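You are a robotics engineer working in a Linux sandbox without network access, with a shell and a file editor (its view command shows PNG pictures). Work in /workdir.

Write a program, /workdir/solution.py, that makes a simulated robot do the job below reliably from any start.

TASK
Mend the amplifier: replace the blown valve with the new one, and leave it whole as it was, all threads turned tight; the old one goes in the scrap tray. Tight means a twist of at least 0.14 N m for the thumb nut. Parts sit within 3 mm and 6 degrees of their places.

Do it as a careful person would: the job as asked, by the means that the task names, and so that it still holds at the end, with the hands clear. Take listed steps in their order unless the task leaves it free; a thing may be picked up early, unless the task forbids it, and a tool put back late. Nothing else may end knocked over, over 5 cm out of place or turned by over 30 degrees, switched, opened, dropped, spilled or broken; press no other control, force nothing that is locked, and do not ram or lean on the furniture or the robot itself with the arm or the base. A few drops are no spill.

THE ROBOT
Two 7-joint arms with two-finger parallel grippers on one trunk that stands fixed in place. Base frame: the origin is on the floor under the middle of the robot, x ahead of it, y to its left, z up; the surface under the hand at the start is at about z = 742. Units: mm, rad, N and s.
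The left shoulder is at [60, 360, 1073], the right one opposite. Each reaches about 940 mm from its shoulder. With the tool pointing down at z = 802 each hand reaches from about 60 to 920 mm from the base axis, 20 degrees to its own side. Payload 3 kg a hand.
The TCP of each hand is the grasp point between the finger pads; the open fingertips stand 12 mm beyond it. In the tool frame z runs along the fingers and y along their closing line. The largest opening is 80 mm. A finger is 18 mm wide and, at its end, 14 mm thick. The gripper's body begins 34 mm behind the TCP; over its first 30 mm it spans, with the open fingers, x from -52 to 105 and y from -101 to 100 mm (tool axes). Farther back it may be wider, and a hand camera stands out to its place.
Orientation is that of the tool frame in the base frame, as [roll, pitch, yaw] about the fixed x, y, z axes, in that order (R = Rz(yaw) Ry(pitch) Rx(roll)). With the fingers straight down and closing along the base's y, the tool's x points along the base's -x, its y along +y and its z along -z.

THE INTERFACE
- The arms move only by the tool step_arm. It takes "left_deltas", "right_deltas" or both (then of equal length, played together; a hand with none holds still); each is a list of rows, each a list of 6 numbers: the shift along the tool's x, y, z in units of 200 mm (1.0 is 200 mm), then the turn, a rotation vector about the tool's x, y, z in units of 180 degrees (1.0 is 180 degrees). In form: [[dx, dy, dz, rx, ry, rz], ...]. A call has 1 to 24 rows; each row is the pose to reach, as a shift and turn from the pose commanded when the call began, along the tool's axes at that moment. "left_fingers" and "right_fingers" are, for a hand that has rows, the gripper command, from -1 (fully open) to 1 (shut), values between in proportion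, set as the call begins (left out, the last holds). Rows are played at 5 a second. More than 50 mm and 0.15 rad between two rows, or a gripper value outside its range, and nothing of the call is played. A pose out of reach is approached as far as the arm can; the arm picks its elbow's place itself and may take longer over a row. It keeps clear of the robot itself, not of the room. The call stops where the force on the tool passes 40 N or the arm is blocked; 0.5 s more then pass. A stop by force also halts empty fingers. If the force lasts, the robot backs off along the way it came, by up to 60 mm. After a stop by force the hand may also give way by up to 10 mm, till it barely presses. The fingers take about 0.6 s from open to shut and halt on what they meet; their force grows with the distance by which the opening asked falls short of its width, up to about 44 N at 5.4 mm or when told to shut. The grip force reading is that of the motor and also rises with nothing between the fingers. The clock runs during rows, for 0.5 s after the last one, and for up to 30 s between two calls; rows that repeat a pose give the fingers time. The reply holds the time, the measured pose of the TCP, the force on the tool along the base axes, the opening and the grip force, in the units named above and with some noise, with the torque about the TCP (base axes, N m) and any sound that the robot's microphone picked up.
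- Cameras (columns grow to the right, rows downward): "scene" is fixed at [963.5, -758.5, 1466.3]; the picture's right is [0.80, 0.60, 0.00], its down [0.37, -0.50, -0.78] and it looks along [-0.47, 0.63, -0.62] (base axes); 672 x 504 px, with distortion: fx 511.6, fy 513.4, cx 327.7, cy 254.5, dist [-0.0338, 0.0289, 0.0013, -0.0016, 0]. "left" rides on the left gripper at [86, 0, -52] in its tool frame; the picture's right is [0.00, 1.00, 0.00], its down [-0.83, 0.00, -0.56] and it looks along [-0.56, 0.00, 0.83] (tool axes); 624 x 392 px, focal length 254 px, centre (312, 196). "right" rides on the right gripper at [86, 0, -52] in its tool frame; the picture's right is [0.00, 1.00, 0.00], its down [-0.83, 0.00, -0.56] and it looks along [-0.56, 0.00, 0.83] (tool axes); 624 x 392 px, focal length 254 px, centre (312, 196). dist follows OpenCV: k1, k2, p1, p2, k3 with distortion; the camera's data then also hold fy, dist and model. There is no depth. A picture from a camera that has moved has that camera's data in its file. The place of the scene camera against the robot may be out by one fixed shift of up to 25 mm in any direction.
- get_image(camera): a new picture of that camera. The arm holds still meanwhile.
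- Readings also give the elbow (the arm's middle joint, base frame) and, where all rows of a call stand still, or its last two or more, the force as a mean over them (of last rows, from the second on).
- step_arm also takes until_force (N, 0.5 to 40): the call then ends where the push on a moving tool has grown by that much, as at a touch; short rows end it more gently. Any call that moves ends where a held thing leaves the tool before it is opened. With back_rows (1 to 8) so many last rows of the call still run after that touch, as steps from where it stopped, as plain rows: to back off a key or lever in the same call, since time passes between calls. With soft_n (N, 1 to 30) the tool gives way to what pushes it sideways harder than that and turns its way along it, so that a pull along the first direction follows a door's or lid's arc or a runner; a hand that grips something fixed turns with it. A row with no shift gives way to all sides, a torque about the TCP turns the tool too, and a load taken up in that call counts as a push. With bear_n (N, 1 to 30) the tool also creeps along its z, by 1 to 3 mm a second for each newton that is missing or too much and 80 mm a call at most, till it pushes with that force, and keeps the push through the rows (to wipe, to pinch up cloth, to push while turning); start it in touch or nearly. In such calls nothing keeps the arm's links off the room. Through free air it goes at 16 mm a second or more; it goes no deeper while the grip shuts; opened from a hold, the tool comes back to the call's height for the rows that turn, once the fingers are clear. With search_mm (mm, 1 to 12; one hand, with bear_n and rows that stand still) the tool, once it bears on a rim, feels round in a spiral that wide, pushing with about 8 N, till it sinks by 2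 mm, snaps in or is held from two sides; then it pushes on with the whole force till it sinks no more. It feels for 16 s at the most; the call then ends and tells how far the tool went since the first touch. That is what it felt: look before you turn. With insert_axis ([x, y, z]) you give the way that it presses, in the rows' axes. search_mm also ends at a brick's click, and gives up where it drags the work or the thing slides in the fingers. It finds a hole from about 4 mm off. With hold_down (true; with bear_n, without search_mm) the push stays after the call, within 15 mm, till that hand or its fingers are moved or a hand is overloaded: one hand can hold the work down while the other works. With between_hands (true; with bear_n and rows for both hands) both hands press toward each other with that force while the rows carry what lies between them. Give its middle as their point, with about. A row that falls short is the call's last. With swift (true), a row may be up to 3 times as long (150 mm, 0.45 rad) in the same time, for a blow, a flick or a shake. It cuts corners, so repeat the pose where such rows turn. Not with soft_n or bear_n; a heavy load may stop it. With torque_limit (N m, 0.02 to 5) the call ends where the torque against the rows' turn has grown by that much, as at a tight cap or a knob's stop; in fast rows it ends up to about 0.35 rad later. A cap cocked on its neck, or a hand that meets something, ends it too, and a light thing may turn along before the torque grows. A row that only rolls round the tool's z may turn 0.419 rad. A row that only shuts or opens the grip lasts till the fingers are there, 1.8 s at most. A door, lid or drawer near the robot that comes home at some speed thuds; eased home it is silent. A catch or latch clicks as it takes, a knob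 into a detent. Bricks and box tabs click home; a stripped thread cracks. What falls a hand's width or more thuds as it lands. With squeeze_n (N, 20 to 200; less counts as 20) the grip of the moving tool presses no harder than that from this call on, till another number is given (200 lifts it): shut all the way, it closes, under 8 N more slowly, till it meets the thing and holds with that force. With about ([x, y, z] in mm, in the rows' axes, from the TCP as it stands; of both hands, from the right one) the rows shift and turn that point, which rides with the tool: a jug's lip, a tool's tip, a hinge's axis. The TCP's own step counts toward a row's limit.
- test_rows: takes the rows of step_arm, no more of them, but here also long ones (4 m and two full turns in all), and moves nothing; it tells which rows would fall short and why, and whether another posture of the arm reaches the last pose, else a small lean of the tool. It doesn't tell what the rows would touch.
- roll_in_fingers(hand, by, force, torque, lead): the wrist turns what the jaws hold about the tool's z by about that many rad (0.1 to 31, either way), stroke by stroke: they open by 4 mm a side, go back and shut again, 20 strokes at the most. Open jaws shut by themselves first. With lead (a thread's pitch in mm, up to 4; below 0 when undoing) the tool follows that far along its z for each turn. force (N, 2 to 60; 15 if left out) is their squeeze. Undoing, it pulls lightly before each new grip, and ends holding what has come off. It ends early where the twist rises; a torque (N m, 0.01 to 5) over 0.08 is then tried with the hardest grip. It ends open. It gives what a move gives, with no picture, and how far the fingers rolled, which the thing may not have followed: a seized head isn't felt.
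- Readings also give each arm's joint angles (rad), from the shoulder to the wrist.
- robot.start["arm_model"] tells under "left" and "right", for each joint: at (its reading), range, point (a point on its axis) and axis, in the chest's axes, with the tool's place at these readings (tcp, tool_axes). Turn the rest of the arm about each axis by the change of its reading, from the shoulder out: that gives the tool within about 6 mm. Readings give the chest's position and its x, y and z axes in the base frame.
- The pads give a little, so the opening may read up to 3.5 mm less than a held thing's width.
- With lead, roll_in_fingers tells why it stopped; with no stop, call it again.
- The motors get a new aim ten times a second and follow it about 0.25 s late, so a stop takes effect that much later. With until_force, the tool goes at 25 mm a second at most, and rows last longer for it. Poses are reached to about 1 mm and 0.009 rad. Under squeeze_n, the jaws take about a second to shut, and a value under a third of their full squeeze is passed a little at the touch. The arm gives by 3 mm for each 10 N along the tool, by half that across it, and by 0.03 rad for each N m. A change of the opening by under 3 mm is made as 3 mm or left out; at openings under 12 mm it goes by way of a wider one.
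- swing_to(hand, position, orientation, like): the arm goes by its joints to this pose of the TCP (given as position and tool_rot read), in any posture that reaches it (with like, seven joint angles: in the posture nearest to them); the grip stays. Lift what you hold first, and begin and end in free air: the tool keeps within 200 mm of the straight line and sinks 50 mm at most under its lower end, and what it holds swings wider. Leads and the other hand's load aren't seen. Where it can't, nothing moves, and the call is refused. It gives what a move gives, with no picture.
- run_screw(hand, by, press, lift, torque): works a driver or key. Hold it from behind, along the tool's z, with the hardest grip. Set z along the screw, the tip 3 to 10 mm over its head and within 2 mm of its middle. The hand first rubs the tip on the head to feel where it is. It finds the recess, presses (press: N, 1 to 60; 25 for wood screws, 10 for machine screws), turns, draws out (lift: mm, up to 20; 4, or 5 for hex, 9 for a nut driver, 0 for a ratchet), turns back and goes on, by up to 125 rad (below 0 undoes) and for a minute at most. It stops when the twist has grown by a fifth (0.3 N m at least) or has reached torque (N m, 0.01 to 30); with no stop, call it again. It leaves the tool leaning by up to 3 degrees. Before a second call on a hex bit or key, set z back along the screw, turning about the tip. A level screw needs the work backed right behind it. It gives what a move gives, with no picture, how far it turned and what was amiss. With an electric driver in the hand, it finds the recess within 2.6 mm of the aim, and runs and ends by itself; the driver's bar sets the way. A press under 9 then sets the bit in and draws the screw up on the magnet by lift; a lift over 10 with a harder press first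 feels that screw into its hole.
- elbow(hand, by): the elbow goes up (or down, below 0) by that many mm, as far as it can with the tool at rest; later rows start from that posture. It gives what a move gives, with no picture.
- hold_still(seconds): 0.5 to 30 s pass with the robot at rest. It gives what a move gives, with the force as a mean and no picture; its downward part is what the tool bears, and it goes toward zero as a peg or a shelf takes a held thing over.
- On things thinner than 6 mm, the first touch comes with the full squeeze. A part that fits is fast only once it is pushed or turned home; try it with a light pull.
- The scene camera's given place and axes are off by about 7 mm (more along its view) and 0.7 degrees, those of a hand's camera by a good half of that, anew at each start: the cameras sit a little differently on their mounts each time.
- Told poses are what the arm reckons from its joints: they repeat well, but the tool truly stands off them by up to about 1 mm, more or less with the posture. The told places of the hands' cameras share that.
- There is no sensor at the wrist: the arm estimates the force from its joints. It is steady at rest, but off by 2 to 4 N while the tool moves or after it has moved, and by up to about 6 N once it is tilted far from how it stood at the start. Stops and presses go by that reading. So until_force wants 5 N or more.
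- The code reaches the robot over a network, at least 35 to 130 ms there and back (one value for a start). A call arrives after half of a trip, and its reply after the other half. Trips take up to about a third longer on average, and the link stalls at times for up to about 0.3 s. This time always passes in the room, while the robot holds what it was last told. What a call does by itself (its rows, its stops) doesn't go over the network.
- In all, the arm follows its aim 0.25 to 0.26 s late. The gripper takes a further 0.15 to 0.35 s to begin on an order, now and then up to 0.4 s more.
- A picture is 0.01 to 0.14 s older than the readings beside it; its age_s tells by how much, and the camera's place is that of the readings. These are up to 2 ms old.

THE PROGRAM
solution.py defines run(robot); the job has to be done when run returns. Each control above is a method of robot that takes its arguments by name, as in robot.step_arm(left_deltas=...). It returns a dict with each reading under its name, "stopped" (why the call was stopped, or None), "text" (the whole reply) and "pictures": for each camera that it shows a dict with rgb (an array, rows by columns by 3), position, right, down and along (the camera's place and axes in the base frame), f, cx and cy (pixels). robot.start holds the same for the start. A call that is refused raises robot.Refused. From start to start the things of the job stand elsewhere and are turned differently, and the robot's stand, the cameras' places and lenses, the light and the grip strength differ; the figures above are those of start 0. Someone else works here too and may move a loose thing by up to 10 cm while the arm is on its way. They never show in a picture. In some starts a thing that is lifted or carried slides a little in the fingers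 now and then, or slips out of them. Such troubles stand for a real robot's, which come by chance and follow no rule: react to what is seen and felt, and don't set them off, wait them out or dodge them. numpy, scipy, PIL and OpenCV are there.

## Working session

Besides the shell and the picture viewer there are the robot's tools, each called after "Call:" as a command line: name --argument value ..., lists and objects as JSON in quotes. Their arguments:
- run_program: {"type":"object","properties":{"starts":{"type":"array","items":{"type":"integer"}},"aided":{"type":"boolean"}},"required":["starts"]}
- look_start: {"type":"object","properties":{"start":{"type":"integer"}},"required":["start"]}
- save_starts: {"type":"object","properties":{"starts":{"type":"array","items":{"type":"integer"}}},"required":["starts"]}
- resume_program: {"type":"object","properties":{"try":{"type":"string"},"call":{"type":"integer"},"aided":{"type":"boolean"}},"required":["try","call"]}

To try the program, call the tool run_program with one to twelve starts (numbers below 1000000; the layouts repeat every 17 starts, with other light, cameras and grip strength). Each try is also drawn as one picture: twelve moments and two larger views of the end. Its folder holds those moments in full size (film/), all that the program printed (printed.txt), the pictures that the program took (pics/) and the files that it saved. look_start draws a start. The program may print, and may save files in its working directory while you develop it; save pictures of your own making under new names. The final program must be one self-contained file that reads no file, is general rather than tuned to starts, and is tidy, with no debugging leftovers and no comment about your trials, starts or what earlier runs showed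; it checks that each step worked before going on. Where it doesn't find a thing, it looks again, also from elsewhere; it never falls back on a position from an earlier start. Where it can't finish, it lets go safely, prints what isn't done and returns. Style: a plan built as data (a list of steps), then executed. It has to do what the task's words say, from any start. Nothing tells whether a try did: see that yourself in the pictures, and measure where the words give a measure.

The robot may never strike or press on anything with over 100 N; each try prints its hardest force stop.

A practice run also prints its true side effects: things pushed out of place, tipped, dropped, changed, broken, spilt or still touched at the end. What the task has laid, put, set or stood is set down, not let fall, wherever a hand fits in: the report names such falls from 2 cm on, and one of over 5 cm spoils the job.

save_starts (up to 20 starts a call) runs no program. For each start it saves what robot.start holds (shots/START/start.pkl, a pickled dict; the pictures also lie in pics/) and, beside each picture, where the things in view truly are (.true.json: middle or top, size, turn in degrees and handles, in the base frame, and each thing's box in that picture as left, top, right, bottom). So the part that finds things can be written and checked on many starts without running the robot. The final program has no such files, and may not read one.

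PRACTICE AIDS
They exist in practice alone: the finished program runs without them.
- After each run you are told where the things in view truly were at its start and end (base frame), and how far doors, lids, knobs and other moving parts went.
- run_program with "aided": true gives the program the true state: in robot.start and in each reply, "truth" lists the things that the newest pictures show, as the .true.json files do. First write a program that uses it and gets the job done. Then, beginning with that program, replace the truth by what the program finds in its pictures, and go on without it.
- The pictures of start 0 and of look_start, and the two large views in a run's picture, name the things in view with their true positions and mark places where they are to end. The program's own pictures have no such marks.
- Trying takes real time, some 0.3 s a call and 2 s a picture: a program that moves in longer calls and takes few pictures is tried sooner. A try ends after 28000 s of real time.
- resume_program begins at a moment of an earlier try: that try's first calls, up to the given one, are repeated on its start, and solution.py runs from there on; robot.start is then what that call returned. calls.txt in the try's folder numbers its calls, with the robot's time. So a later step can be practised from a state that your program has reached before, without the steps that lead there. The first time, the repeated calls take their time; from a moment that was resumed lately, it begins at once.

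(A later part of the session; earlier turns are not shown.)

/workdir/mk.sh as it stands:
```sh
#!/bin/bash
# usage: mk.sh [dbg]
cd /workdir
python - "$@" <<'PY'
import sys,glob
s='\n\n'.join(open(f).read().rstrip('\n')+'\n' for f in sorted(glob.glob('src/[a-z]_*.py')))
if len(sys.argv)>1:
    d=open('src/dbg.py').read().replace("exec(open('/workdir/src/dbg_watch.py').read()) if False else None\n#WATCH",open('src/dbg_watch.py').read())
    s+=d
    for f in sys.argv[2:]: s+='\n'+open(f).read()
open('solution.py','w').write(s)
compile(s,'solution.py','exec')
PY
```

```bash
cd /workdir; cat src/f_job.py; ./mk.sh dbg
```

```text
# ---------------------------------------------------------------------------------------------------- the job

NEAR, FAR = 0, 1
NUT_TRIES = [(0, 0), (0, 0), (2, 0), (-2, 0), (0, 2), (0, -2)]
SOCKET_TRIES = [(0, 0), (2.5, 0), (-2.5, 0), (0, 2), (0, -2), (5, 0), (-5, 0)]
CAGE_TRIES = sorted(itertools.product((0, 1.5, -1.5, 3, -3), (0, 1.5, -1.5), (0, 0.02, -0.02)),
                    key=lambda shift: math.hypot(shift[0], abs(shift[1]) + POST * abs(shift[2])))[:21]


class Job(Workplace):
    """The steps of the repair. Each of them can be taken again after a trouble."""

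    def __init__(self, robot):
        super().__init__(robot)
        self.cage, self.tray = Part(CAGE, FITTED, CAGE_BLOCKS), Part(TRAY)
        self.old, self.new = Part(OLD_VALVE, FITTED, VALVE_BLOCKS), Part(NEW_VALVE, LOST, VALVE_BLOCKS)
        self.nuts = self.landmarks = None
        self.cage_home = self.cage_seen = None  # the hand's first pose on the cage, and how the cage showed in it
        self.key_error = 0.0

    # -- the bench and the amplifier

    def survey(self):
        views = []
        for arm, spots in ((self.right, [(400, -400), (400, -600)]), (self.left, [(380, 470), (450, 100), (640, 130)])):
            for x, y in spots:
                arm.move(np.array([x, y, 1100.0]), down(0.0), 45.0)
                view = arm.look()
                arm.gain = arm.gain * view.balance()
                views.append(View(view.data, arm.fix, arm.gain))
        self.amp = find_amp(views[-1]) or self.search_amp(self.left)
        self.bench = Bench(views, self.amp.blocks(AMP_BLOCKS)[0])
        ends = [self.amp(X * side * POST) for side in (1, -1)]
        self.arm = min((self.left, self.right), key=lambda arm: max(norm((end - arm.shoulder) * FLAT) for end in ends))
        posts = sorted((X * POST, -X * POST), key=lambda post: norm(self.amp(post) - self.arm.shoulder))
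        self.nuts = [Nut(post) for post in posts]
        self.parts = [self.cage, self.tray, self.old, self.new, *self.nuts]
        for part in (self.tray, self.new):
            found = [(place, score) for view in views[:2] for place, score in self.sightings(view, part.kind)
                     if score > 0.6 and self.bench.mat.depth(place.point) > -30]
            if found:
                part.state, part.place = RESTING, best(found)[0]

    def search_amp(self, arm):
        for x, y in ((670, 100), (640, 280), (640, -80), (500, 100)):
            arm.travel(np.array([x, y * arm.side, 1060.0]), down(0.0))
            amp = find_amp(arm.look())
            if amp:
                return amp
        raise Trouble("I cannot find the amplifier")

    def look_at_amp(self):
        """A picture from above the socket with the camera at the front."""
        arm, axes = self.use(self.arm), down(self.amp.yaw + math.pi / 2)
        arm.travel(arm.drawn_in(self.amp(Z * CLEAR), axes), axes)
        return arm.look()

    def measure_amp(self):
        """Measure the amplifier's place and that of the hand's camera together."""
        arm = self.arm
        arm.open(80)
        first = self.look_at_amp()
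        self.amp = find_amp(first) or self.search_amp(arm)
        sightings = []
        for aside in (0.0, -0.7, 0.7):
            axes = down(self.amp.yaw + math.pi / 2 + aside)
            arm.move(arm.drawn_in(self.amp(Z * 940) + axes[:, 0] * 35, axes), axes)
            view = arm.look()
            sightings.append((view.data, amp_sightings(view, self.amp)))
        if sum(len(pairs) for _, pairs in sightings) < 22:
            raise Trouble("I cannot make out the cage")
        self.amp, fix, misfit = fit_amp(sightings, self.amp, arm.pads)
        if misfit > 1.5:
            raise Trouble("the pictures of the amplifier do not agree")
        arm.fix = fix
        self.landmarks = Landmarks(self.look_at_amp(), self.amp)
        before = self.landmarks.follow(View(first.data, fix, arm.gain), self.amp)
        if before is None or norm(before.point - self.amp.point) > 2.5:
            raise Trouble("the amplifier moved while I measured it")

    def track_amp(self):
        """Find out where the amplifier stands now: it creeps while it is worked on, and somebody may move it."""
        for _ in range(4):
            view = self.look_at_amp()
            amp = self.landmarks.follow(view, self.amp)
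            near = amp is not None and norm(amp.point - self.amp.point) < 4
            self.amp = amp or find_amp(view) or self.search_amp(self.arm)
            if near:
                return view
        raise Trouble("I have lost sight of the amplifier")

    # -- the thumb nuts

    def thread(self, nut):
        """The thread of the nut's post, with the nut at the height that its turns so far give it."""
        return Thread(self.arm, self.amp(nut.post + Z * (NUT_TOP + min(nut.turns * PITCH / math.tau, THREAD))))

    def gate(self, nut):
        """The point before its post by which a nut comes and goes, so that it is not carried over the amplifier."""
        return self.amp(nut.post + [0, -100, NUT_CLEAR])

    def reach_nut(self, nut, way):
        """Bring the open fingers round the nut on its post, ready for a stroke."""
        arm = self.arm
        arm.open(34)
        self.track_amp()
        thread = self.thread(nut)
        arm.travel(*thread.pose(-way * thread.half, 25))
        arm.settle(arm.point)
        if arm.feel(-Z * 25):
            raise Trouble("the fingers met something beside the thumb nut")
        return thread

    def unscrew_nut(self, index):
        nut = self.nuts[index]
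        thread = self.reach_nut(nut, 1)
        while nut.turns < 12 * math.tau:
            thread.shut(HARDEST if nut.turns < math.pi else GENTLE)
            nut.turns += thread.stroke(1)
            if nut.turns > 4 * math.tau and thread.is_free():
                self.arm.hold(nut, nut_grip(thread.lean))
                return
            thread.go_back(1)
        raise Trouble("the thumb nut does not come off")

    def suits_nut(self, nut):
        lean = self.thread(nut).lean
        return lambda arm, grip: arm is self.arm and grip.width == NUT_WIDTH and abs(grip.lean() - lean) < 0.01

    def take_nut(self, nut):
        """Take up a loose nut, from the bench or, if it has fallen back there, from its post."""
        if nut.state == LOST:
            view, thread = self.track_amp(), self.thread(nut)
            top, score = fit_nut(view, thread.top)
            if score > 0.7 and top.apart(thread.top) < 12:
                thread.top = thread.top if top.apart(thread.top) < 5 else top.point
                self.grasp(self.arm, nut, *thread.pose(0.0), nut_grip(thread.lean))
                self.arm.shift(Z * 4)
                return
        views = self.find(nut)
        self.pick(nut, nut_holds(nut.place, self.thread(nut).lean), views, self.suits_nut(nut))

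    def at_post(self, nut):
        return self.arm.held is nut and Place(self.amp(nut.post)).apart(self.arm.point) < 20

    def park_nut(self, index):
        nut = self.nuts[index]
        if not self.holder():
            self.take_nut(nut)
        if self.at_post(nut):
            self.arm.shift(Z * 5)
            self.arm.move(self.gate(nut), pace=25.0)
        self.put_aside(NUT_CLEAR)

    def start_nut(self, index):
        """Set the nut on its post and turn it till a light pull no longer lifts it."""
        arm, nut = self.arm, self.nuts[index]
        self.track_amp()
        self.fetch(nut, lambda: self.take_nut(nut), self.suits_nut(nut))
        for x, y in NUT_TRIES:
            thread = self.thread(nut)
            thread.top = thread.top + [x, y, 0]
            point, axes = thread.pose(thread.half, 8)
            arm.travel(level(point, NUT_CLEAR) if self.at_post(nut) else self.gate(nut), axes, NUT_CLEAR)
            arm.settle(point, pace=20.0)
            above = arm.lower(point[2] - 8)
            if abs(above) < 5:
                thread.top = thread.top + Z * (above - 1.2)
                turned = thread.stroke(-1)
                if not thread.is_free():
                    nut.turns = THREAD / PITCH * math.tau - turned
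                    arm.release(FITTED, 12)
                    arm.rise(arm.point[2] + 25)
                    return
            arm.rise(NUT_CLEAR)
        self.park_nut(index)
        raise Trouble("the thumb nut does not take the thread")

    def tighten_nut(self, index):
        """Run the nut down. It is tight when it has stood the twist three times running, with the hardest grip."""
        nut, firm = self.nuts[index], 0
        thread = self.reach_nut(nut, -1)
        while nut.turns > 2 * thread.half:
            thread.shut(GENTLE)
            nut.turns -= thread.stroke(-1)
            thread.go_back(-1)
        for _ in range(15):
            thread.shut(HARDEST)
            firm = firm + 1 if thread.sweep(-1, torque_limit=TIGHT) else 0
            thread.stroke(-1)
            thread.go_back(-1)
            if firm == 3:
                nut.turns = 0.0
                self.arm.rise(self.arm.point[2] + 25)
                return
        raise Trouble("the thumb nut does not get tight")

    # -- the cage

    def cage_in_hand(self):
        view, (point, _) = self.arm.look(), self.arm.measured()
        return fit_held_cage(view, Place(point + Z * (CAGE_HEIGHT / 2 - end_grip(CAGE).middle[2]), self.arm.yaw()))

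    def suits_cage(self, arm, grip):
        return arm is self.arm and not grip.crosswise() and arm.points_down()

    def stands_on_amp(self):
        view = self.track_amp()
        return self.cage.state == FITTED or find_dots(view, Place(self.amp(Z * CAGE_TOP), self.amp.yaw), 16)[1] > 0.6

    def take_cage(self):
        arm, grip = self.arm, end_grip(CAGE)
        if self.cage.state == RESTING or not self.stands_on_amp():
            views = self.find(self.cage)
            self.pick(self.cage, rod_holds(CAGE, self.cage.place), views, self.suits_cage)
            return
        yaw = max((self.amp.yaw, self.amp.yaw + math.pi), key=lambda yaw: arm.roll_room(self.amp.point, yaw))
        point = self.amp(Z * (CAGE_TOP - CAGE_HEIGHT / 2 + grip.middle[2]))
        self.grasp(arm, self.cage, point, down(yaw), grip)
        if self.cage_seen is None:
            self.cage_seen = self.cage_in_hand()
            self.cage_home = Place(self.amp.local(arm.measured()[0]), yaw - self.amp.yaw)
        arm.rise(point[2] + 15, 4.0)
        arm.rise(CLEAR)

    def park_cage(self):
        if not self.holder():
            self.take_cage()
        self.put_aside()

    def refit_cage(self):
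        """Bring the cage back to the very pose that it was taken from, allowing for how it now lies in the fingers."""
        arm = self.arm
        self.track_amp()
        self.fetch(self.cage, self.take_cage, self.suits_cage)
        home = Place(self.amp(self.cage_home.point), self.amp.yaw + self.cage_home.yaw)
        arm.travel(arm.drawn_in(level(home.point, CLEAR), down(home.yaw)), down(home.yaw))
        slid, turned = self.cage_in_hand() - self.cage_seen
        arm.settle(arm.drawn_in(home(Z * (90 - slid)), arm.axes, 1.0), down(home.yaw - turned), 10.0)
        for up in (60, 18):
            if arm.feel(arm.drawn_in(home(Z * (up - slid)), arm.axes, 1.0) - arm.point):
                raise Trouble("the cage caught on the valve")
        for along, across, more in CAGE_TRIES:
            arm.settle(home([along, across, 16 - slid]), down(home.yaw - turned + more), 8.0)
            arm.lower(home.point[2] - slid)
            slid, turned = self.cage_in_hand() - self.cage_seen
            if arm.measured()[0][2] + slid < home.point[2] + 2.5:
                arm.release(FITTED, 20)
                arm.rise(arm.point[2] + 40)
                return
            arm.shift(Z * 6)
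        raise Trouble("the cage's strap does not go over the posts")

    # -- the valves

    def take_valve(self, valve, suits):
        """Pull a valve from the socket, or take it up from wherever it stands or lies."""
        arm, grip, views = self.arm, end_grip(valve.kind), None
        if valve.state == FITTED:
            self.track_amp()
            point = self.amp(Z * (SEATED + VALVE_LENGTH / 2 + grip.middle[2]))
            self.grasp(arm, valve, point, down(self.amp.yaw + math.pi / 2), grip)
            arm.rise(point[2] + 30, 3.0)
            arm.move(self.amp([0, -95, point[2] + 60]), pace=25.0)
            return
        if valve.state == LOST and valve.place and self.amp.apart(valve.place.point) < 40:
            views = self.examine(valve, self.amp, [1.5, 7, 13], arm, [(UPRIGHT, 0)])
        if views:
            valve.place = Place(valve.place.point, self.amp.yaw + math.pi)
        views = views or self.find(valve)
        self.pick(valve, rod_holds(valve.kind, valve.place), views, suits)

    def find_tray(self, arm=None):
        """Find the scrap tray. Gives whether something lies in it."""
        views = self.find(self.tray, arm)
        self.tray.state = RESTING
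        inside = grid(self.tray.place.point, (45, 25), 3.0, self.tray.place.yaw)
        return np.mean([view.shows("steel", inside) for view in views]) > 0.1

    def scrap_valve(self):
        def suits(_, grip):
            return grip.passable()

        if self.old.state in (RESTING, LOST) and self.find_tray():
            self.old.state, self.old.place = RESTING, Place(self.tray.place.point, self.tray.place.yaw, LYING)
            return
        self.fetch(self.old, lambda: self.take_valve(self.old, suits), suits)
        arm = self.right
        self.bring_to(arm, crosswise=True)
        self.find_tray(arm)
        tray = self.tray.place
        floor = level(tray.point, self.bench.height(grid(tray.point, 30, 30, tray.yaw)).max() + 3)

        def room(spot):
            point, axes = rest_pose(OLD_VALVE, arm.grip, spot)
            return min(arm.roll_room(point, spot.yaw), 0.5) + 0.3 * self.is_clear(point + HAND @ axes.T, 10)

        self.set_down(arm, max((Place(floor, tray.yaw + more) for more in (0, math.pi)), key=room))
        if not self.find_tray():
            raise Trouble("the blown valve does not lie in the scrap tray")

    def stripe_in(self, view):
        """The stripe of the valve in the amplifier's hand, with its roll from the camera's side; or None."""
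        point, axes = self.arm.measured()
        stripe = Stripe(view, point + axes[:, 2] * (self.arm.grip.middle[2] + VALVE_LENGTH / 2), -axes[:, 2])
        stripe.roll = bearing(stripe.direction @ axes)
        return stripe if stripe.score > 0.45 else None

    def find_stripe(self):
        """Look for the stripe with the holding hand's camera, and else with the other's while the valve is rolled."""
        arm, other = self.arm, self.partner(self.arm)
        stripe = self.stripe_in(arm.look())
        if stripe:
            return stripe
        self.come_to_meeting(arm, arm.grip)
        other.open(80)
        self.come_to_meeting(other, end_grip(NEW_VALVE, -1), back=70.0)
        other.shift(60 * other.axes[:, 2], 20.0)
        for roll in (2.1, -2.1, 1.05, -1.05, 0.0):
            arm.move(*self.meeting_pose(arm, arm.grip, roll))
            arm.rest()
            stripe = self.stripe_in(other.look())
            if stripe:
                other.shift(-60 * other.axes[:, 2], 20.0)
                return stripe
        raise Trouble("I cannot find the stripe on the new valve")

    def key_valve(self):
        """Take the valve afresh, with the other hand's help, till it sits right and its stripe faces the camera."""
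        arm = self.arm
        for _ in range(3):
            stripe = self.find_stripe()
            if abs(stripe.along) > 5:
                arm.grip = arm.grip._replace(middle=arm.grip.middle - Z * stripe.along)
            if abs(stripe.roll) < 0.45 and abs(arm.grip.middle[2] - end_grip(NEW_VALVE).middle[2]) < 5:
                return
            self.hand_over(giver_roll=-stripe.roll / 2)
            self.hand_over(taker_roll=stripe.roll / 2)
        raise Trouble("I cannot turn the new valve to its key")

    def plug_valve(self):
        arm = self.arm
        stripe = self.stripe_in(self.track_amp())
        if stripe is None:
            raise Trouble("I cannot find the stripe on the new valve")
        axes = down(self.amp.yaw + math.pi / 2 + stripe.roll - self.key_error)
        point = self.amp(Z * (SEATED + VALVE_LENGTH / 2 + arm.grip.middle[2])) - axes @ (stripe.offset @ arm.axes)
        inward = -heading(arm.azimuth(point))
        for x, y in SOCKET_TRIES:
            arm.settle(point + axes @ [x, y, 0] + Z * 24, axes)
            arm.feel(-Z * 30, 7.0)
            arm.feel(inward * 3 - Z * 30, 22.0)
            if arm.heard("snap"):
                arm.settle(level(point, arm.measured()[0][2]))
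                arm.release(FITTED, 15)
                arm.rise(point[2] + 40)
                return
            arm.shift(Z * 12)
        raise Trouble("the new valve does not go into the socket")

    def fit_valve(self):
        def suits(arm, grip):
            return grip.passable() and (arm is self.arm) == (grip.end() > 0)

        self.fetch(self.new, lambda: self.take_valve(self.new, suits), suits)
        self.bring_to(self.arm, crosswise=False)
        self.key_valve()
        self.plug_valve()
        stripe = Stripe(self.arm.look(), self.amp(Z * SEATED), Z)
        off_key = wrap(bearing(stripe.direction) - self.amp.yaw + math.pi / 2)
        if stripe.score > 0.45 and (abs(off_key) > 0.08 or stripe.along > 6):
            self.key_error += np.clip(off_key / 2, -0.07, 0.07)
            raise Trouble("the new valve does not sit true in the socket")

    # -- getting clear

    def back_off(self):
        for arm in sorted((self.left, self.right), key=lambda arm: bool(arm.held)):
            arm.back_off()

    def clear_hands(self):
        if self.holder():
            self.put_aside()
        for arm in (self.left, self.right):
            arm.withdraw()


Step = namedtuple("Step", "name action arguments", defaults=[()])
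PLAN = [
    Step("look over the bench", Job.survey),
    Step("measure the amplifier", Job.measure_amp),
    Step("unscrew the far thumb nut", Job.unscrew_nut, [FAR]),
    Step("put the far thumb nut aside", Job.park_nut, [FAR]),
    Step("unscrew the near thumb nut", Job.unscrew_nut, [NEAR]),
    Step("put the near thumb nut aside", Job.park_nut, [NEAR]),
    Step("put the cage aside", Job.park_cage),
    Step("lay the blown valve in the scrap tray", Job.scrap_valve),
    Step("fit the new valve", Job.fit_valve),
    Step("put the cage back", Job.refit_cage),
    Step("start the near thumb nut", Job.start_nut, [NEAR]),
    Step("screw the near thumb nut tight", Job.tighten_nut, [NEAR]),
    Step("start the far thumb nut", Job.start_nut, [FAR]),
    Step("screw the far thumb nut tight", Job.tighten_nut, [FAR]),
    Step("take the hands clear", Job.clear_hands),
]
ATTEMPTS = 6


def carry_out(step, job, refused):
    """Take a step, and after a trouble take it again. Gives whether it worked."""
    for attempt in range(ATTEMPTS):
        try:
            if attempt:
                job.back_off()
            step.action(job, *step.arguments)
            return True
        except (Trouble, refused) as trouble:
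            print(f"Trouble while I tried to {step.name}: {trouble}.")
    return False


def run(robot):
    job = Job(robot)
    for done, step in enumerate(PLAN):
        if not carry_out(step, job, robot.Refused):
            for last in (Step("get clear", Job.back_off), Step("let go", Job.clear_hands)):
                carry_out(last, job, robot.Refused)
            print("Stopped. Not done: " + "; ".join(left.name for left in PLAN[done:]) + ".")
            return
    print("The amplifier is mended.")
```

Call:
run_program --starts '[3,11]' --aided true

```text
start 3: the program ran to its end; ended at 855 s after 600 calls; force stops 0; side effects: none; picture: runs/022_start3/film.png
truly, at the start (base frame, mm): valve amplifier middle [793.0, 145.0, 817.0], turned -116.0 degrees; valve cage middle [777.0, 95.0, 856.0], turned -116.0 degrees; new valve middle [416.0, -618.0, 762.0], turned -40.0 degrees; thumb nut middle [804.0, 151.0, 893.0], turned -116.0 degrees; thumb nut middle [751.0, 39.0, 893.0], turned -116.0 degrees; blown valve middle [777.0, 95.0, 842.0], turned -116.0 degrees; scrap tray top [461.0, -254.0, 754.0], turned -2.0 degrees; scrap tray middle [461.0, -254.0, 762.0], turned -2.0 degrees; leaflet middle [799.0, -380.0, 873.0], turned -90.0 degrees; plywood job board middle [422.0, -378.0, 754.0], turned -90.0 degrees; finger guard middle [566.0, 228.0, 755.0], turned -90.0 degrees; guard rest middle [567.0, 230.0, 747.0], turned -90.0 degrees; polish bottle middle [370.0, -80.0, 792.0], turned -90.0 degrees; pickup ring middle [447.0, 221.0, 744.0], turned -90.0 degrees; pickup ring middle [447.0, 297.0, 744.0], turned -90.0 degrees; tailpiece middle [457.0, 155.0, 747.0], turned -90.0 degrees
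truly, at the end (base frame, mm): valve amplifier middle [793.0, 145.0, 817.0], turned -116.0 degrees; valve cage middle [667.0, 225.0, 788.0], turned 48.0 degrees; new valve middle [416.0, -618.0, 762.0], turned -40.0 degrees; thumb nut middle [613.0, 144.0, 746.0], turned -164.0 degrees; thumb nut middle [613.0, 53.0, 746.0], turned -112.0 degrees; blown valve middle [466.0, -250.0, 769.0], turned 82.0 degrees; scrap tray top [461.0, -254.0, 754.0], turned -2.0 degrees; plywood job board middle [422.0, -378.0, 754.0], turned -90.0 degrees; pickup ring middle [447.0, 297.0, 744.0], turned -90.0 degrees; scrap tray middle [461.0, -254.0, 762.0], turned -2.0 degrees; covered pickup middle [335.0, 221.0, 753.0], turned -90.0 degrees; pickup ring middle [447.0, 221.0, 744.0], turned -90.0 degrees
Trouble while I tried to lay the blown valve in the scrap tray: I cannot find the scrap tray.
Trouble while I tried to lay the blown valve in the scrap tray: I cannot find the scrap tray.
Trouble while I tried to lay the blown valve in the scrap tray: I cannot find the scrap tray.
Trouble while I tried to lay the blown valve in the scrap tray: I cannot find the scrap tray.
Trouble while I tried to lay the blown valve in the scrap tray: I cannot find the scrap tray.
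Trouble while I tried to lay the blown valve in the scrap tray: I cannot find the scrap tray.
Stopped. Not done: lay the blown valve in the scrap tray; fit the new valve; put the cage back; start the near thumb nut

start 11: the program ran to its end; ended at 906 s after 647 calls; force stops 0; side effects: none; picture: runs/022_start11/film.png
truly, at the start (base frame, mm): valve amplifier middle [718.0, -27.0, 817.0], turned -104.0 degrees; valve cage middle [713.0, -79.0, 856.0], turned -104.0 degrees; new valve middle [474.0, -418.0, 765.0], turned 144.0 degrees; thumb nut middle [727.0, -19.0, 893.0], turned -104.0 degrees; thumb nut middle [698.0, -140.0, 893.0], turned -104.0 degrees; blown valve middle [713.0, -79.0, 842.0], turned -104.0 degrees; scrap tray top [378.0, -432.0, 754.0], turned -105.0 degrees; scrap tray middle [378.0, -432.0, 762.0], turned -105.0 degrees; polish bottle middle [370.0, -180.0, 792.0], turned -90.0 degrees; fret oil bottle middle [301.0, -180.0, 783.0], turned -90.0 degrees; plywood job board middle [422.0, -476.0, 754.0], turned -95.0 degrees; pick tin middle [378.0, -105.0, 770.0], turned -90.0 degrees; wax jar middle [301.0, -105.0, 765.0], turned -90.0 degrees; orange duster middle [520.0, -118.0, 762.0], its own corners [[569.0, -86.0, 741.0], [595.0, -158.0, 743.0], [475.0, -88.0, 771.0], [455.0, -45.0, 741.0]], 20% lying open
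truly, at the end (base frame, mm): valve amplifier middle [718.0, -27.0, 817.0], turned -104.0 degrees; valve cage middle [604.0, -54.0, 788.0], turned -150.0 degrees; new valve middle [474.0, -418.0, 765.0], turned 144.0 degrees; thumb nut middle [566.0, 18.0, 746.0], turned 134.0 degrees; thumb nut middle [594.0, -189.0, 746.0], turned -161.0 degrees; blown valve middle [374.0, -433.0, 769.0], turned -8.0 degrees; scrap tray top [378.0, -432.0, 754.0], turned -105.0 degrees; scrap tray middle [378.0, -432.0, 762.0], turned -105.0 degrees; plywood job board middle [422.0, -476.0, 754.0], turned -95.0 degrees; polish bottle middle [370.0, -180.0, 792.0], turned -90.0 degrees; fret oil bottle middle [301.0, -180.0, 783.0], turned -90.0 degrees
Trouble while I tried to put the far thumb nut aside: the thumb nut slipped out of the right hand.
Trouble while I tried to lay the blown valve in the scrap tray: I cannot find the scrap tray.
Trouble while I tried to lay the blown valve in the scrap tray: I cannot find the scrap tray.
Trouble while I tried to lay the blown valve in the scrap tray: I cannot find the scrap tray.
Trouble while I tried to lay the blown valve in the scrap tray: I cannot find the scrap tray.
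Trouble while I tried to lay the blown valve in the scrap tray: I cannot find the scrap tray.
Trouble while I tried to lay the blown valve in the scrap tray: I cannot find the scrap tray.
Stopped. Not done: lay the blown valve in the scrap tray; fit the new valve; put the cage back; start the near thumb nut
```

```bash
cd /workdir; cut -c1-260 runs/022_start11/log.txt | head -130
```

```text
0 look over the bench (call 0, pic 0, t 0)
    [15 p5] sightings: scrap tray ((<[ 378.6 -434.1  762. ] 74.0>, 0.96))
    [15 p5] sightings: scrap tray ((<[ 380.1 -429.7  762. ] 74.0>, 0.87))
    [15 p5] sightings: new valve ((<[ 634.2 -184.8  811.5] -8.0 t90>, 0.72), (<[ 304.7 -100.   756. ] 264.0 t90>, 0.81), (<[ 632.3 -156.   811.5] 242.0 t90>, 0.53), (<[395.2 -99.4 756. ] 70.0 t90>, 0.62), (<[651.3 -55.9 811.5] 84.0 t90>, 0.67), (<[651.2 -56.1 
    [15 p5] sightings: new valve ((<[  441.6 -1063.2   756. ] 286.0 t90>, 0.53), (<[ 643.1 -189.5  811.5] 106.0 t90>, 0.62), (<[  521.2 -1042.8   756. ] 182.0 t90>, 0.48), (<[  556.8 -1043.    756. ] 6.0 t90>, 0.51), (<[  621.6 -1043.    756. ] 8.0 t90>, 0.52)
1 measure the amplifier (call 15, pic 5, t 15.1)
    [29 p9] fit_amp: <[712.7 -80.4   0. ] -104.1> rms 0.34 n [10, 12, 12] truth [([713.0, -79.0, 856.0], -104.0, 0)]
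    [33 p10] follow: <[712.6 -80.6   0. ] -104.1> cage [([713.0, -79.0, 856.0], -104.0, 0)] nuts [([727.0, -19.0, 893.0], -104.0, 0), ([698.0, -140.0, 893.0], -104.0, 0)] new [([474.0, -418.0, 765.0], 144.0, 92)]
2 unscrew the far thumb nut (call 33, pic 10, t 40.2)
    [36 p11] follow: <[712.7 -80.5   0. ] -104.1> cage [([713.0, -79.0, 856.0], -104.0, 0)] nuts [([727.0, -19.0, 893.0], -104.0, 0), ([698.0, -140.0, 893.0], -104.0, 0)] new [([474.0, -418.0, 765.0], 144.0, 92)]
    [115 p11] is_free: True [727.2 -20.1 906.2] r [726.9 -20.  911.8] d[-0.6  0.  -0.4] F[0.2, 0.3, 0.1] w20.6/23.6
3 put the far thumb nut aside (call 115, pic 11, t 172.9)
    [117 p11] parking: <[567.  18. 740.] -23.3>
      [119] STOP stopped in row 5 (right hand): the held thing left the tool; the commanded pose is now the measured one
   !! Trouble the thumb nut slipped out of the right hand | check_hold:708 < play:698 < move:726 < travel:772 < set_down:1212 < put_aside:1224 < park_nut:1424
      l [ 381.3  469.5 1100.4] d[ 1.3 -0.5  0.4] F[-2.1, 0.4, 1.6] w80.1/0.0 [-0.567, -0.7, 0.208, 2.625, 0.141, 1.213, -0.459]
      r [566.7  17.6 787.6] d[0. 0. 0.] F[0.9, -0.6, -1.7] w3.1/0.1 [0.576, 0.677, 0.065, 1.878, -0.075, 0.586, 1.091]
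      truth {'thumb nut': [([566.0, 19.0, 746.0], 158.0, 0), ([698.0, -140.0, 893.0], -104.0, 0)], 'valve cage': [([712.0, -79.0, 856.0], -104.0, 0)], 'new valve': [([474.0, -418.0, 765.0], 144.0, 92)], 'blown valve': [([712.0, -79.0, 842.0], -104.0, 0)], 'scr
Trouble while I tried to put the far thumb nut aside: the thumb nut slipped out of the right hand.
3 put the far thumb nut aside (call 125, pic 14, t 185.7)
    [129 p15] follow: <[712.5 -80.5   0. ] -104.1> cage [([712.0, -79.0, 856.0], -104.0, 0)] nuts [([566.0, 19.0, 746.0], 158.0, 0), ([698.0, -140.0, 893.0], -104.0, 0)] new -
    [129 p15] fit_nut: (<[727.6 -20.4 906. ] 0.0>, 0.00) beyond 0.00 truth [([698.0, -140.0, 893.0], -104.0, 0)]
    [138 p18] sightings: thumb nut ((<[565.8  15.  751. ] 158.0 t90>, 0.93))
    [138 p18] sightings: thumb nut ((<[ 287.2 -218.3  751. ] 270.0 t90>, 0.76), (<[563.9  19.  751. ] 208.0 t90>, 0.94), (<[ 300.7 -168.4  751. ] 240.0 t90>, 0.74), (<[ 286.9 -216.7  753. ] 280.0 t90>, 0.77), (<[ 286.5 -218.5  751. ] 280.0 t90>, 0.77), (<[ 546
    [138 p18] sightings: thumb nut ((<[554.4 -80.9 751. ] 182.0 t90>, 0.52))
    [152 p21] fit_part: thumb nut (<[565.7  17.6 746.5] 0.0>, 0.96) floor 740.0 truth [([566.0, 19.0, 746.0], 158.0, 0)]
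    [152 p21] examine: thumb nut guess <[563.9  19.  751. ] 208.0 t90> -> <[565.7  17.6 746.5] 0.0>
    [153] grasp right thumb nut at [565.7  17.6 755.5] yaw 0 z-axis [   0.    0. -100.] middle [0. 0. 9.] lean -0 w 22.0 cost (1.96)
    [162 p21] take: r [566.   17.5 755.2] d[ 0.3 -0.1 -0.3] F[1.4, -0.2, 0.3] w21.3/24.8
    [163 p21] parking: <[567.  18. 740.] -23.3>
    [167 p21] lower: -0.7 r [566.7  17.7 754.8] d[-0.3 -0.3  0. ] F[-0.4, -0.2, -0.6] w21.3/25.3
4 unscrew the near thumb nut (call 169, pic 21, t 258.0)
    [174 p22] follow: <[712.5 -80.3   0. ] -104.1> cage [([712.0, -79.0, 856.0], -104.0, 0)] nuts [([566.0, 18.0, 746.0], 134.0, 0), ([698.0, -140.0, 893.0], -104.0, 0)] new -
    [248 p22] is_free: True [ 697.3 -140.2  906.2] r [ 697.7 -140.2  911.8] d[ 0.4  0.  -0.4] F[1.0, -0.4, -1.1] w20.6/23.4
5 put the near thumb nut aside (call 248, pic 22, t 388.1)
    [250 p22] parking: <[ 594. -189.  740.] 17.7>
    [253 p22] lower: 1.1 r [ 594.5 -189.5  756.6] d[ 0.5 -0.5  0. ] F[1.1, -0.7, 0.4] w20.6/23.9
6 put the cage aside (call 255, pic 22, t 402.2)
    [259 p23] follow: <[712.  -80.7   0. ] -104.2> cage [([712.0, -80.0, 856.0], -104.0, 0)] nuts [([566.0, 18.0, 746.0], 134.0, 0), ([594.0, -189.0, 746.0], -161.0, 0)] new -
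    [259] grasp right cage at [712.  -80.7 893. ] yaw 76 z-axis [   0.    0. -100.] middle [ 0.  0. 37.] lean 0 w 46.0 cost ()
    [267 p23] take: r [712.6 -80.6 892.9] d[ 0.6  0.1 -0.1] F[2.1, -0.8, -0.9] w45.5/25.7
    [269 p24] fit_held_cage: above 0.31 turn -0.10 truth [([713.0, -80.0, 856.0], -104.0, 0)]
    [271 p24] parking: <[603. -54. 740.] 29.4>
    [274 p24] lower: -0.4 r [604.2 -54.3 824.6] d[ 1.2 -0.3  0. ] F[1.3, -0.1, 0.7] w45.5/24.9
7 lay the blown valve in the scrap tray (call 276, pic 24, t 436.3)
    [280 p25] follow: <[712.1 -80.3   0. ] -104.2> cage [([604.0, -54.0, 788.0], -150.0, 0)] nuts [([566.0, 18.0, 746.0], 134.0, 0), ([594.0, -189.0, 746.0], -161.0, 0)] new -
    [280] grasp right blown valve at [712.1 -80.3 868.5] yaw -14 z-axis [   0.    0. -100.] middle [ 0.  0. 27.] lean 0 w 29.0 cost ()
    [292 p25] take: r [712.3 -80.  868.6] d[ 0.7 -0.3  0.4] F[1.4, -0.2, -0.7] w28.3/24.9
      [293] heard: pop
    [312 p25] take: l [ 499.6   27.4 1030.3] d[0.4 0.6 0.5] F[-1.6, 2.4, 0.7] w31.1/27.2
    [332 p25] take: r [ 500.4  -18.7 1031.7] d[ 0.4  0.3 -0.3] F[1.0, -0.2, -0.4] w28.0/27.9
    [349 p28] fit_part: scrap tray (<[ 379.3 -435.3  762. ] 74.0>, 0.84) floor 750.0 truth [([378.0, -432.0, 762.0], -105.0, 0)]
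    [349 p28] examine: scrap tray guess <[ 378.6 -434.1  762. ] 74.0> -> <[ 379.3 -435.3  762. ] 74.0>
    [349 p28] find_tray: False old [([384.0, -426.0, 876.0], 160.0, 88)]
    [353 p28] lower: 1.8 r [ 374.4 -453.5  772.8] d[0.4 0.1 0. ] F[0.5, -0.1, -1.4] w27.6/26.8
    [370 p31] fit_part: scrap tray (<[ 371.4 -427.6  798.9] 68.0>, 0.43) floor 786.9330504501187 truth [([378.0, -432.0, 762.0], -105.0, 0)]
    [370 p31] examine: scrap tray guess <[ 379.3 -435.3  762. ] 74.0> -> None
    [380 p34] sightings: scrap tray ()
    [380 p34] sightings: scrap tray ()
    [380 p34] sightings: scrap tray ()
    [383 p35] sightings: scrap tray ()
    [386 p36] sightings: scrap tray ()
    [389 p37] sightings: scrap tray ()
    [392 p38] sightings: scrap tray ()
    [395 p39] sightings: scrap tray ()
    [398 p40] sightings: scrap tray ()
    [402 p41] sightings: scrap tray ()
    [405 p42] sightings: scrap tray ()
    [408 p43] sightings: scrap tray ()
    [411 p44] sightings: scrap tray ()
   !! Trouble I cannot find the scrap tray | find:1113 < find_tray:1546 < scrap_valve:1570 < wrapped:1801
      l [ 541.2  546.7 1079.7] d[ 0.4  0.5 -0.3] F[0.1, 0.2, 0.3] w50.0/0.0 [-0.897, -0.113, 0.51, 2.161, 0.07, 1.08, -0.049]
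      r [ 378.6 -469.7 1100.9] d[-1.4  0.3  0.9] F[3.6, -0.8, 0.4] w38.5/0.1 [-0.164, -0.702, -0.143, 2.632, -0.101, 1.208, -0.236]
      truth {'thumb nut': [([566.0, 18.0, 746.0], 134.0, 0), ([594.0, -189.0, 746.0], -161.0, 0)], 'valve cage': [([604.0, -54.0, 788.0], -150.0, 0)], 'new valve': [([474.0, -418.0, 765.0], 144.0, 92)], 'blown valve': [([374.0, -433.0, 769.0], -8.0, 92)], 'scr
Trouble while I tried to lay the blown valve in the scrap tray: I cannot find the scrap tray.
7 lay the blown valve in the scrap tray (call 416, pic 47, t 641.7)
    [426 p50] sightings: scrap tray ()
    [426 p50] sightings: scrap tray ()
    [426 p50] sightings: scrap tray ()
    [429 p51] sightings: scrap tray ()
    [432 p52] sightings: scrap tray ()
    [435 p53] sightings: scrap tray ()
    [438 p54] sightings: scrap tray ()
    [441 p55] sightings: scrap tray ()
    [444 p56] sightings: scrap tray ()
    [448 p57] sightings: scrap tray ()
    [451 p58] sightings: scrap tray ()
    [454 p59] sightings: scrap tray ()
    [457 p60] sightings: scrap tray ()
   !! Trouble I cannot find the scrap tray | find:1113 < find_tray:1546 < scrap_valve:1555 < wrapped:1801
      l [ 541.5  546.8 1080. ] d[0.7 0.6 0. ] F[1.2, 0.1, 0.2] w64.0/0.1 [-1.056, -0.126, 0.663, 2.161, 0.093, 1.082, -0.068]
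      r [ 378.8 -469.5 1100.3] d[-1.2  0.5  0.3] F[1.9, 2.5, 0.6] w52.5/0.0 [-0.36, -0.693, 0.023, 2.632, 0.021, 1.204, -0.349]
      truth {'thumb nut': [([566.0, 18.0, 746.0], 134.0, 0), ([594.0, -189.0, 746.0], -161.0, 0)], 'valve cage': [([604.0, -54.0, 788.0], -150.0, 0)], 'new valve': [([474.0, -418.0, 765.0], 144.0, 92)], 'blown valve': [([374.0, -433.0, 769.0], -8.0, 92)], 'scr
Trouble while I tried to lay the blown valve in the scrap tray: I cannot find the scrap tray.
7 lay the blown valve in the scrap tray (call 462, pic 63, t 692.7)
    [472 p66] sightings: scrap tray ()
    [472 p66] sightings: scrap tray ()
    [472 p66] sightings: scrap tray ()
    [475 p67] sightings: scrap tray ()
    [478 p68] sightings: scrap tray ()
    [481 p69] sightings: scrap tray ()
    [484 p70] sightings: scrap tray ()
    [487 p71] sightings: scrap tray ()
    [490 p72] sightings: scrap tray ()
    [494 p73] sightings: scrap tray ()
    [497 p74] sightings: scrap tray ()
    [500 p75] sightings: scrap tray ()
    [503 p76] sightings: scrap tray ()
   !! Trouble I cannot find the scrap tray | find:1113 < find_tray:1546 < scrap_valve:1555 < wrapped:1801
      l [ 541.8  545.1 1080. ] d[ 1.  -1.1  0. ] F[0.4, 0.5, -0.1] w78.0/0.2 [-1.215, -0.15, 0.819, 2.162, 0.122, 1.082, -0.086]
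      r [ 379.6 -469.  1100.4] d[-0.4  1.   0.4] F[0.0, 0.9, -0.1] w66.5/0.1 [-0.562, -0.707, 0.201, 2.628, 0.141, 1.211, -0.459]
      truth {'thumb nut': [([566.0, 18.0, 746.0], 134.0, 0), ([594.0, -189.0, 746.0], -161.0, 0)], 'valve cage': [([604.0, -54.0, 788.0], -150.0, 0)], 'new valve': [([474.0, -418.0, 765.0], 144.0, 92)], 'blown valve': [([374.0, -433.0, 769.0], -8.0, 92)], 'scr
Trouble while I tried to lay the blown valve in the scrap tray: I cannot find the scrap tray.
7 lay the blown valve in the scrap tray (call 508, pic 79, t 746.7)
    [518 p82] sightings: scrap tray ()
    [518 p82] sightings: scrap tray ()
    [518 p82] sightings: scrap tray ()
    [521 p83] sightings: scrap tray ()
    [524 p84] sightings: scrap tray ()
    [527 p85] sightings: scrap tray ()
    [530 p86] sightings: scrap tray ()
    [533 p87] sightings: scrap tray ()
    [536 p88] sightings: scrap tray ()
    [540 p89] sightings: scrap tray ()
    [543 p90] sightings: scrap tray ()
    [546 p91] sightings: scrap tray ()
    [549 p92] sightings: scrap tray ()
   !! Trouble I cannot find the scrap tray | find:1113 < find_tray:1546 < scrap_valve:1555 < wrapped:1801
      l [ 542.3  545.9 1080.6] d[ 1.5 -0.3  0.6] F[-0.9, 0.9, -0.2] w78.0/0.1 [-1.461, -0.202, 1.044, 2.155, 0.197, 1.096, -0.148]
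      r [ 379.4 -470.7 1099.8] d[-0.6 -0.7 -0.2] F[1.7, -0.7, -0.4] w79.4/0.0 [-0.829, -0.761, 0.422, 2.623, 0.309, 1.248, -0.618]
```

```bash
cd /workdir; grep -n "sightings: new\|survey" runs/022_start11/log.txt runs/022_start3/log.txt; grep -v "sightings: scrap tray ()" runs/022_start3/log.txt | cut -c1-230 | sed -n 6,52p
```

```text
runs/022_start11/log.txt:4:    [15 p5] sightings: new valve ((<[ 634.2 -184.8  811.5] -8.0 t90>, 0.72), (<[ 304.7 -100.   756. ] 264.0 t90>, 0.81), (<[ 632.3 -156.   811.5] 242.0 t90>, 0.53), (<[395.2 -99.4 756. ] 70.0 t90>, 0.62), (<[651.3 -55.9 811.5] 84.0 t90>, 0.67), (<[651.2 -56.1 811.5] 84.0 t90>, 0.67), (<[ 471.7 -422.4  766. ] 58.0 t90>, 0.85), (<[ 341.7 -183.8  756. ] 180.0 t90>, 0.56))
runs/022_start11/log.txt:5:    [15 p5] sightings: new valve ((<[  441.6 -1063.2   756. ] 286.0 t90>, 0.53), (<[ 643.1 -189.5  811.5] 106.0 t90>, 0.62), (<[  521.2 -1042.8   756. ] 182.0 t90>, 0.48), (<[  556.8 -1043.    756. ] 6.0 t90>, 0.51), (<[  621.6 -1043.    756. ] 8.0 t90>, 0.52), (<[  685.6 -1044.1   756. ] 180.0 t90>, 0.59), (<[  374.1 -1036.2   756. ] 162.0 t90>, 0.60), (<[ 683.1 -148.1  756. ] 164.0 t90>, 0.64))
runs/022_start3/log.txt:4:    [15 p5] sightings: new valve ((<[ 418.1 -623.2  758. ] 42.0 t90>, 0.86), (<[369.1  15.3 756. ] 146.0 t90>, 0.64), (<[360.5 -65.7 756. ] 110.0 t90>, 0.63), (<[306.4 -40.1 756. ] 262.0 t90>, 0.59), (<[ 682.4 -416.5  758. ] 270.0 t90>, 0.53), (<[ 679.7 -206.5  758. ] 278.0 t90>, 0.50), (<[ 682.5 -422.   758. ] 88.0 t90>, 0.53))
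runs/022_start3/log.txt:5:    [15 p5] sightings: new valve ((<[ 565.7 -939.1  756. ] 182.0 t90>, 0.52), (<[ 331.9 -937.6  756. ] 176.0 t90>, 0.59))
1 measure the amplifier (call 15, pic 5, t 15.8)
    [29 p9] fit_amp: <[777.9  94.5   0. ] -115.8> rms 0.41 n [10, 12, 12] truth [([777.0, 95.0, 856.0], -116.0, 0)]
    [33 p10] follow: <[777.7  94.3   0. ] -115.8> cage [([777.0, 95.0, 856.0], -116.0, 0)] nuts [([804.0, 151.0, 893.0], -116.0, 0), ([751.0, 39.0, 893.0], -116.0, 0)] new [([416.0, -618.0, 762.0], -40.0, 81)]
2 unscrew the far thumb nut (call 33, pic 10, t 38.3)
    [36 p11] follow: <[777.8  94.4   0. ] -115.8> cage [([777.0, 95.0, 856.0], -116.0, 0)] nuts [([804.0, 151.0, 893.0], -116.0, 0), ([751.0, 39.0, 893.0], -116.0, 0)] new [([416.0, -618.0, 762.0], -40.0, 81)]
    [115 p11] is_free: True [804.2 150.6 906.2] l [804.  150.8 911.9] d[-0.1  0.1 -0.3] F[-0.6, 0.2, -0.4] w20.6/23.8
3 put the far thumb nut aside (call 115, pic 11, t 174.8)
    [117 p11] parking: <[612. 144. 740.] -21.4>
    [120 p11] lower: 0.0 l [612.6 144.  755.5] d[0.6 0.  0. ] F[0.1, 0.9, -0.1] w20.6/23.7
4 unscrew the near thumb nut (call 122, pic 11, t 190.6)
    [127 p12] follow: <[778.1  94.4   0. ] -115.8> cage [([777.0, 95.0, 856.0], -116.0, 0)] nuts [([613.0, 144.0, 746.0], -164.0, 0), ([751.0, 39.0, 893.0], -116.0, 0)] new [([416.0, -618.0, 762.0], -40.0, 81)]
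    [205 p12] is_free: True [750.7  38.8 906.2] l [750.5  38.6 911.9] d[-0.2 -0.2 -0.3] F[-0.1, 1.5, 0.5] w20.6/24.5
5 put the near thumb nut aside (call 205, pic 12, t 328.1)
    [207 p12] parking: <[612.  54. 740.] 31.0>
    [210 p12] lower: 0.2 l [612.8  53.1 755.7] d[ 0.8 -0.9  0. ] F[0.0, 1.0, 1.1] w20.6/23.8
6 put the cage aside (call 212, pic 12, t 341.5)
    [216 p13] follow: <[778.3  94.5   0. ] -115.7> cage [([778.0, 95.0, 856.0], -116.0, 0)] nuts [([613.0, 144.0, 746.0], -164.0, 0), ([613.0, 53.0, 746.0], -112.0, 0)] new [([416.0, -618.0, 762.0], -40.0, 81)]
    [216] grasp left cage at [778.3  94.5 893. ] yaw -116 z-axis [   0.    0. -100.] middle [ 0.  0. 37.] lean 0 w 46.0 cost ()
    [224 p13] take: l [778.   94.3 892.8] d[-0.3 -0.2 -0.2] F[1.0, 0.8, 2.7] w45.6/24.3
    [226 p14] fit_held_cage: above -0.76 turn -0.00 truth [([778.0, 94.0, 856.0], -115.0, 0)]
    [228 p14] parking: <[666. 225. 740.] 47.4>
    [231 p14] lower: 0.3 l [666.6 224.9 825.3] d[ 0.6 -0.1  0. ] F[0.7, 0.9, 2.0] w45.6/24.4
7 lay the blown valve in the scrap tray (call 233, pic 14, t 380.8)
    [237 p15] follow: <[778.1  94.3   0. ] -115.7> cage [([667.0, 225.0, 788.0], 48.0, 0)] nuts [([613.0, 144.0, 746.0], -164.0, 0), ([613.0, 53.0, 746.0], -112.0, 0)] new [([416.0, -618.0, 762.0], -40.0, 81)]
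    [237] grasp left blown valve at [778.1  94.3 868.5] yaw -26 z-axis [   0.    0. -100.] middle [ 0.  0. 27.] lean 0 w 29.0 cost ()
    [249 p15] take: l [777.4  94.6 869. ] d[ 0.  -0.3  0.4] F[0.5, 1.4, 1.3] w28.2/27.9
      [250] heard: pop
    [273 p15] take: r [ 499.4  -19.  1032.2] d[ 0.3 -0.3 -0.1] F[0.0, 0.7, 1.4] w30.8/26.6
    [290 p18] fit_part: scrap tray (<[ 466.  -253.9  762. ] -2.0>, 0.86) floor 750.0 truth [([461.0, -254.0, 762.0], -2.0, 0)]
    [290 p18] examine: scrap tray guess <[ 464.4 -249.2  762. ] 2.0> -> <[ 466.  -253.9  762. ] -2.0>
    [290 p18] find_tray: False old [([465.0, -240.0, 877.0], -88.0, 90)]
    [294 p18] lower: 1.8 r [ 447.3 -252.6  772.8] d[0.3 0.6 0. ] F[-0.4, 3.0, 1.0] w30.6/26.6
    [311 p21] fit_part: scrap tray (<[ 453.3 -251.8  798.9] 4.0>, 0.43) floor 786.8760183338368 truth [([461.0, -254.0, 762.0], -2.0, 0)]
    [311 p21] examine: scrap tray guess <[ 466.  -253.9  762. ] -2.0> -> None
   !! Trouble I cannot find the scrap tray | find:1113 < find_tray:1546 < scrap_valve:1570 < wrapped:1801
      l [ 540.2  545.1 1080.1] d[-0.7 -1.   0.1] F[0.2, 0.0, 1.2] w47.3/0.0 [-0.353, -0.101, -0.016, 2.164, 0.0, 1.082, -0.002]
      r [ 379.7 -470.4 1099.1] d[-0.3 -0.4 -0.9] F[0.2, -0.8, 1.1] w41.7/0.0 [-0.274, -0.691, -0.049, 2.635, -0.037, 1.196, -0.302]
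      truth {'thumb nut': [([613.0, 144.0, 746.0], -164.0, 0), ([613.0, 53.0, 746.0], -112.0, 0)], 'valve cage': [([667.0, 225.0, 788.0], 48.0, 0)], 'new valve': [([416.0, -618.0, 762.0], -40.0, 81)], 'blown valve': [([466.0, -250
Trouble while I tried to lay the blown valve in the scrap tray: I cannot find the scrap tray.
7 lay the blown valve in the scrap tray (call 359, pic 37, t 566.2)
   !! Trouble I cannot find the scrap tray | find:1113 < find_tray:1546 < scrap_valve:1555 < wrapped:1801
      l [ 540.8  544.6 1079.2] d[-0.1 -1.5 -0.8] F[0.6, 0.8, 1.8] w61.4/0.1 [-0.475, -0.101, 0.105, 2.166, 0.017, 1.079, -0.016]
      r [ 379.9 -470.4 1098.8] d[-0.1 -0.4 -1.2] F[1.8, 0.7, 1.9] w55.6/0.1 [-0.56, -0.707, 0.197, 2.635, 0.14, 1.203, -0.457]
      truth {'thumb nut': [([613.0, 144.0, 746.0], -164.0, 0), ([613.0, 53.0, 746.0], -112.0, 0)], 'valve cage': [([667.0, 225.0, 788.0], 48.0, 0)], 'new valve': [([416.0, -618.0, 762.0], -40.0, 81)], 'blown valve': [([466.0, -250
Trouble while I tried to lay the blown valve in the scrap tray: I cannot find the scrap tray.
7 lay the blown valve in the scrap tray (call 407, pic 53, t 624.4)
   !! Trouble I cannot find the scrap tray | find:1113 < find_tray:1546 < scrap_valve:1555 < wrapped:1801
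```

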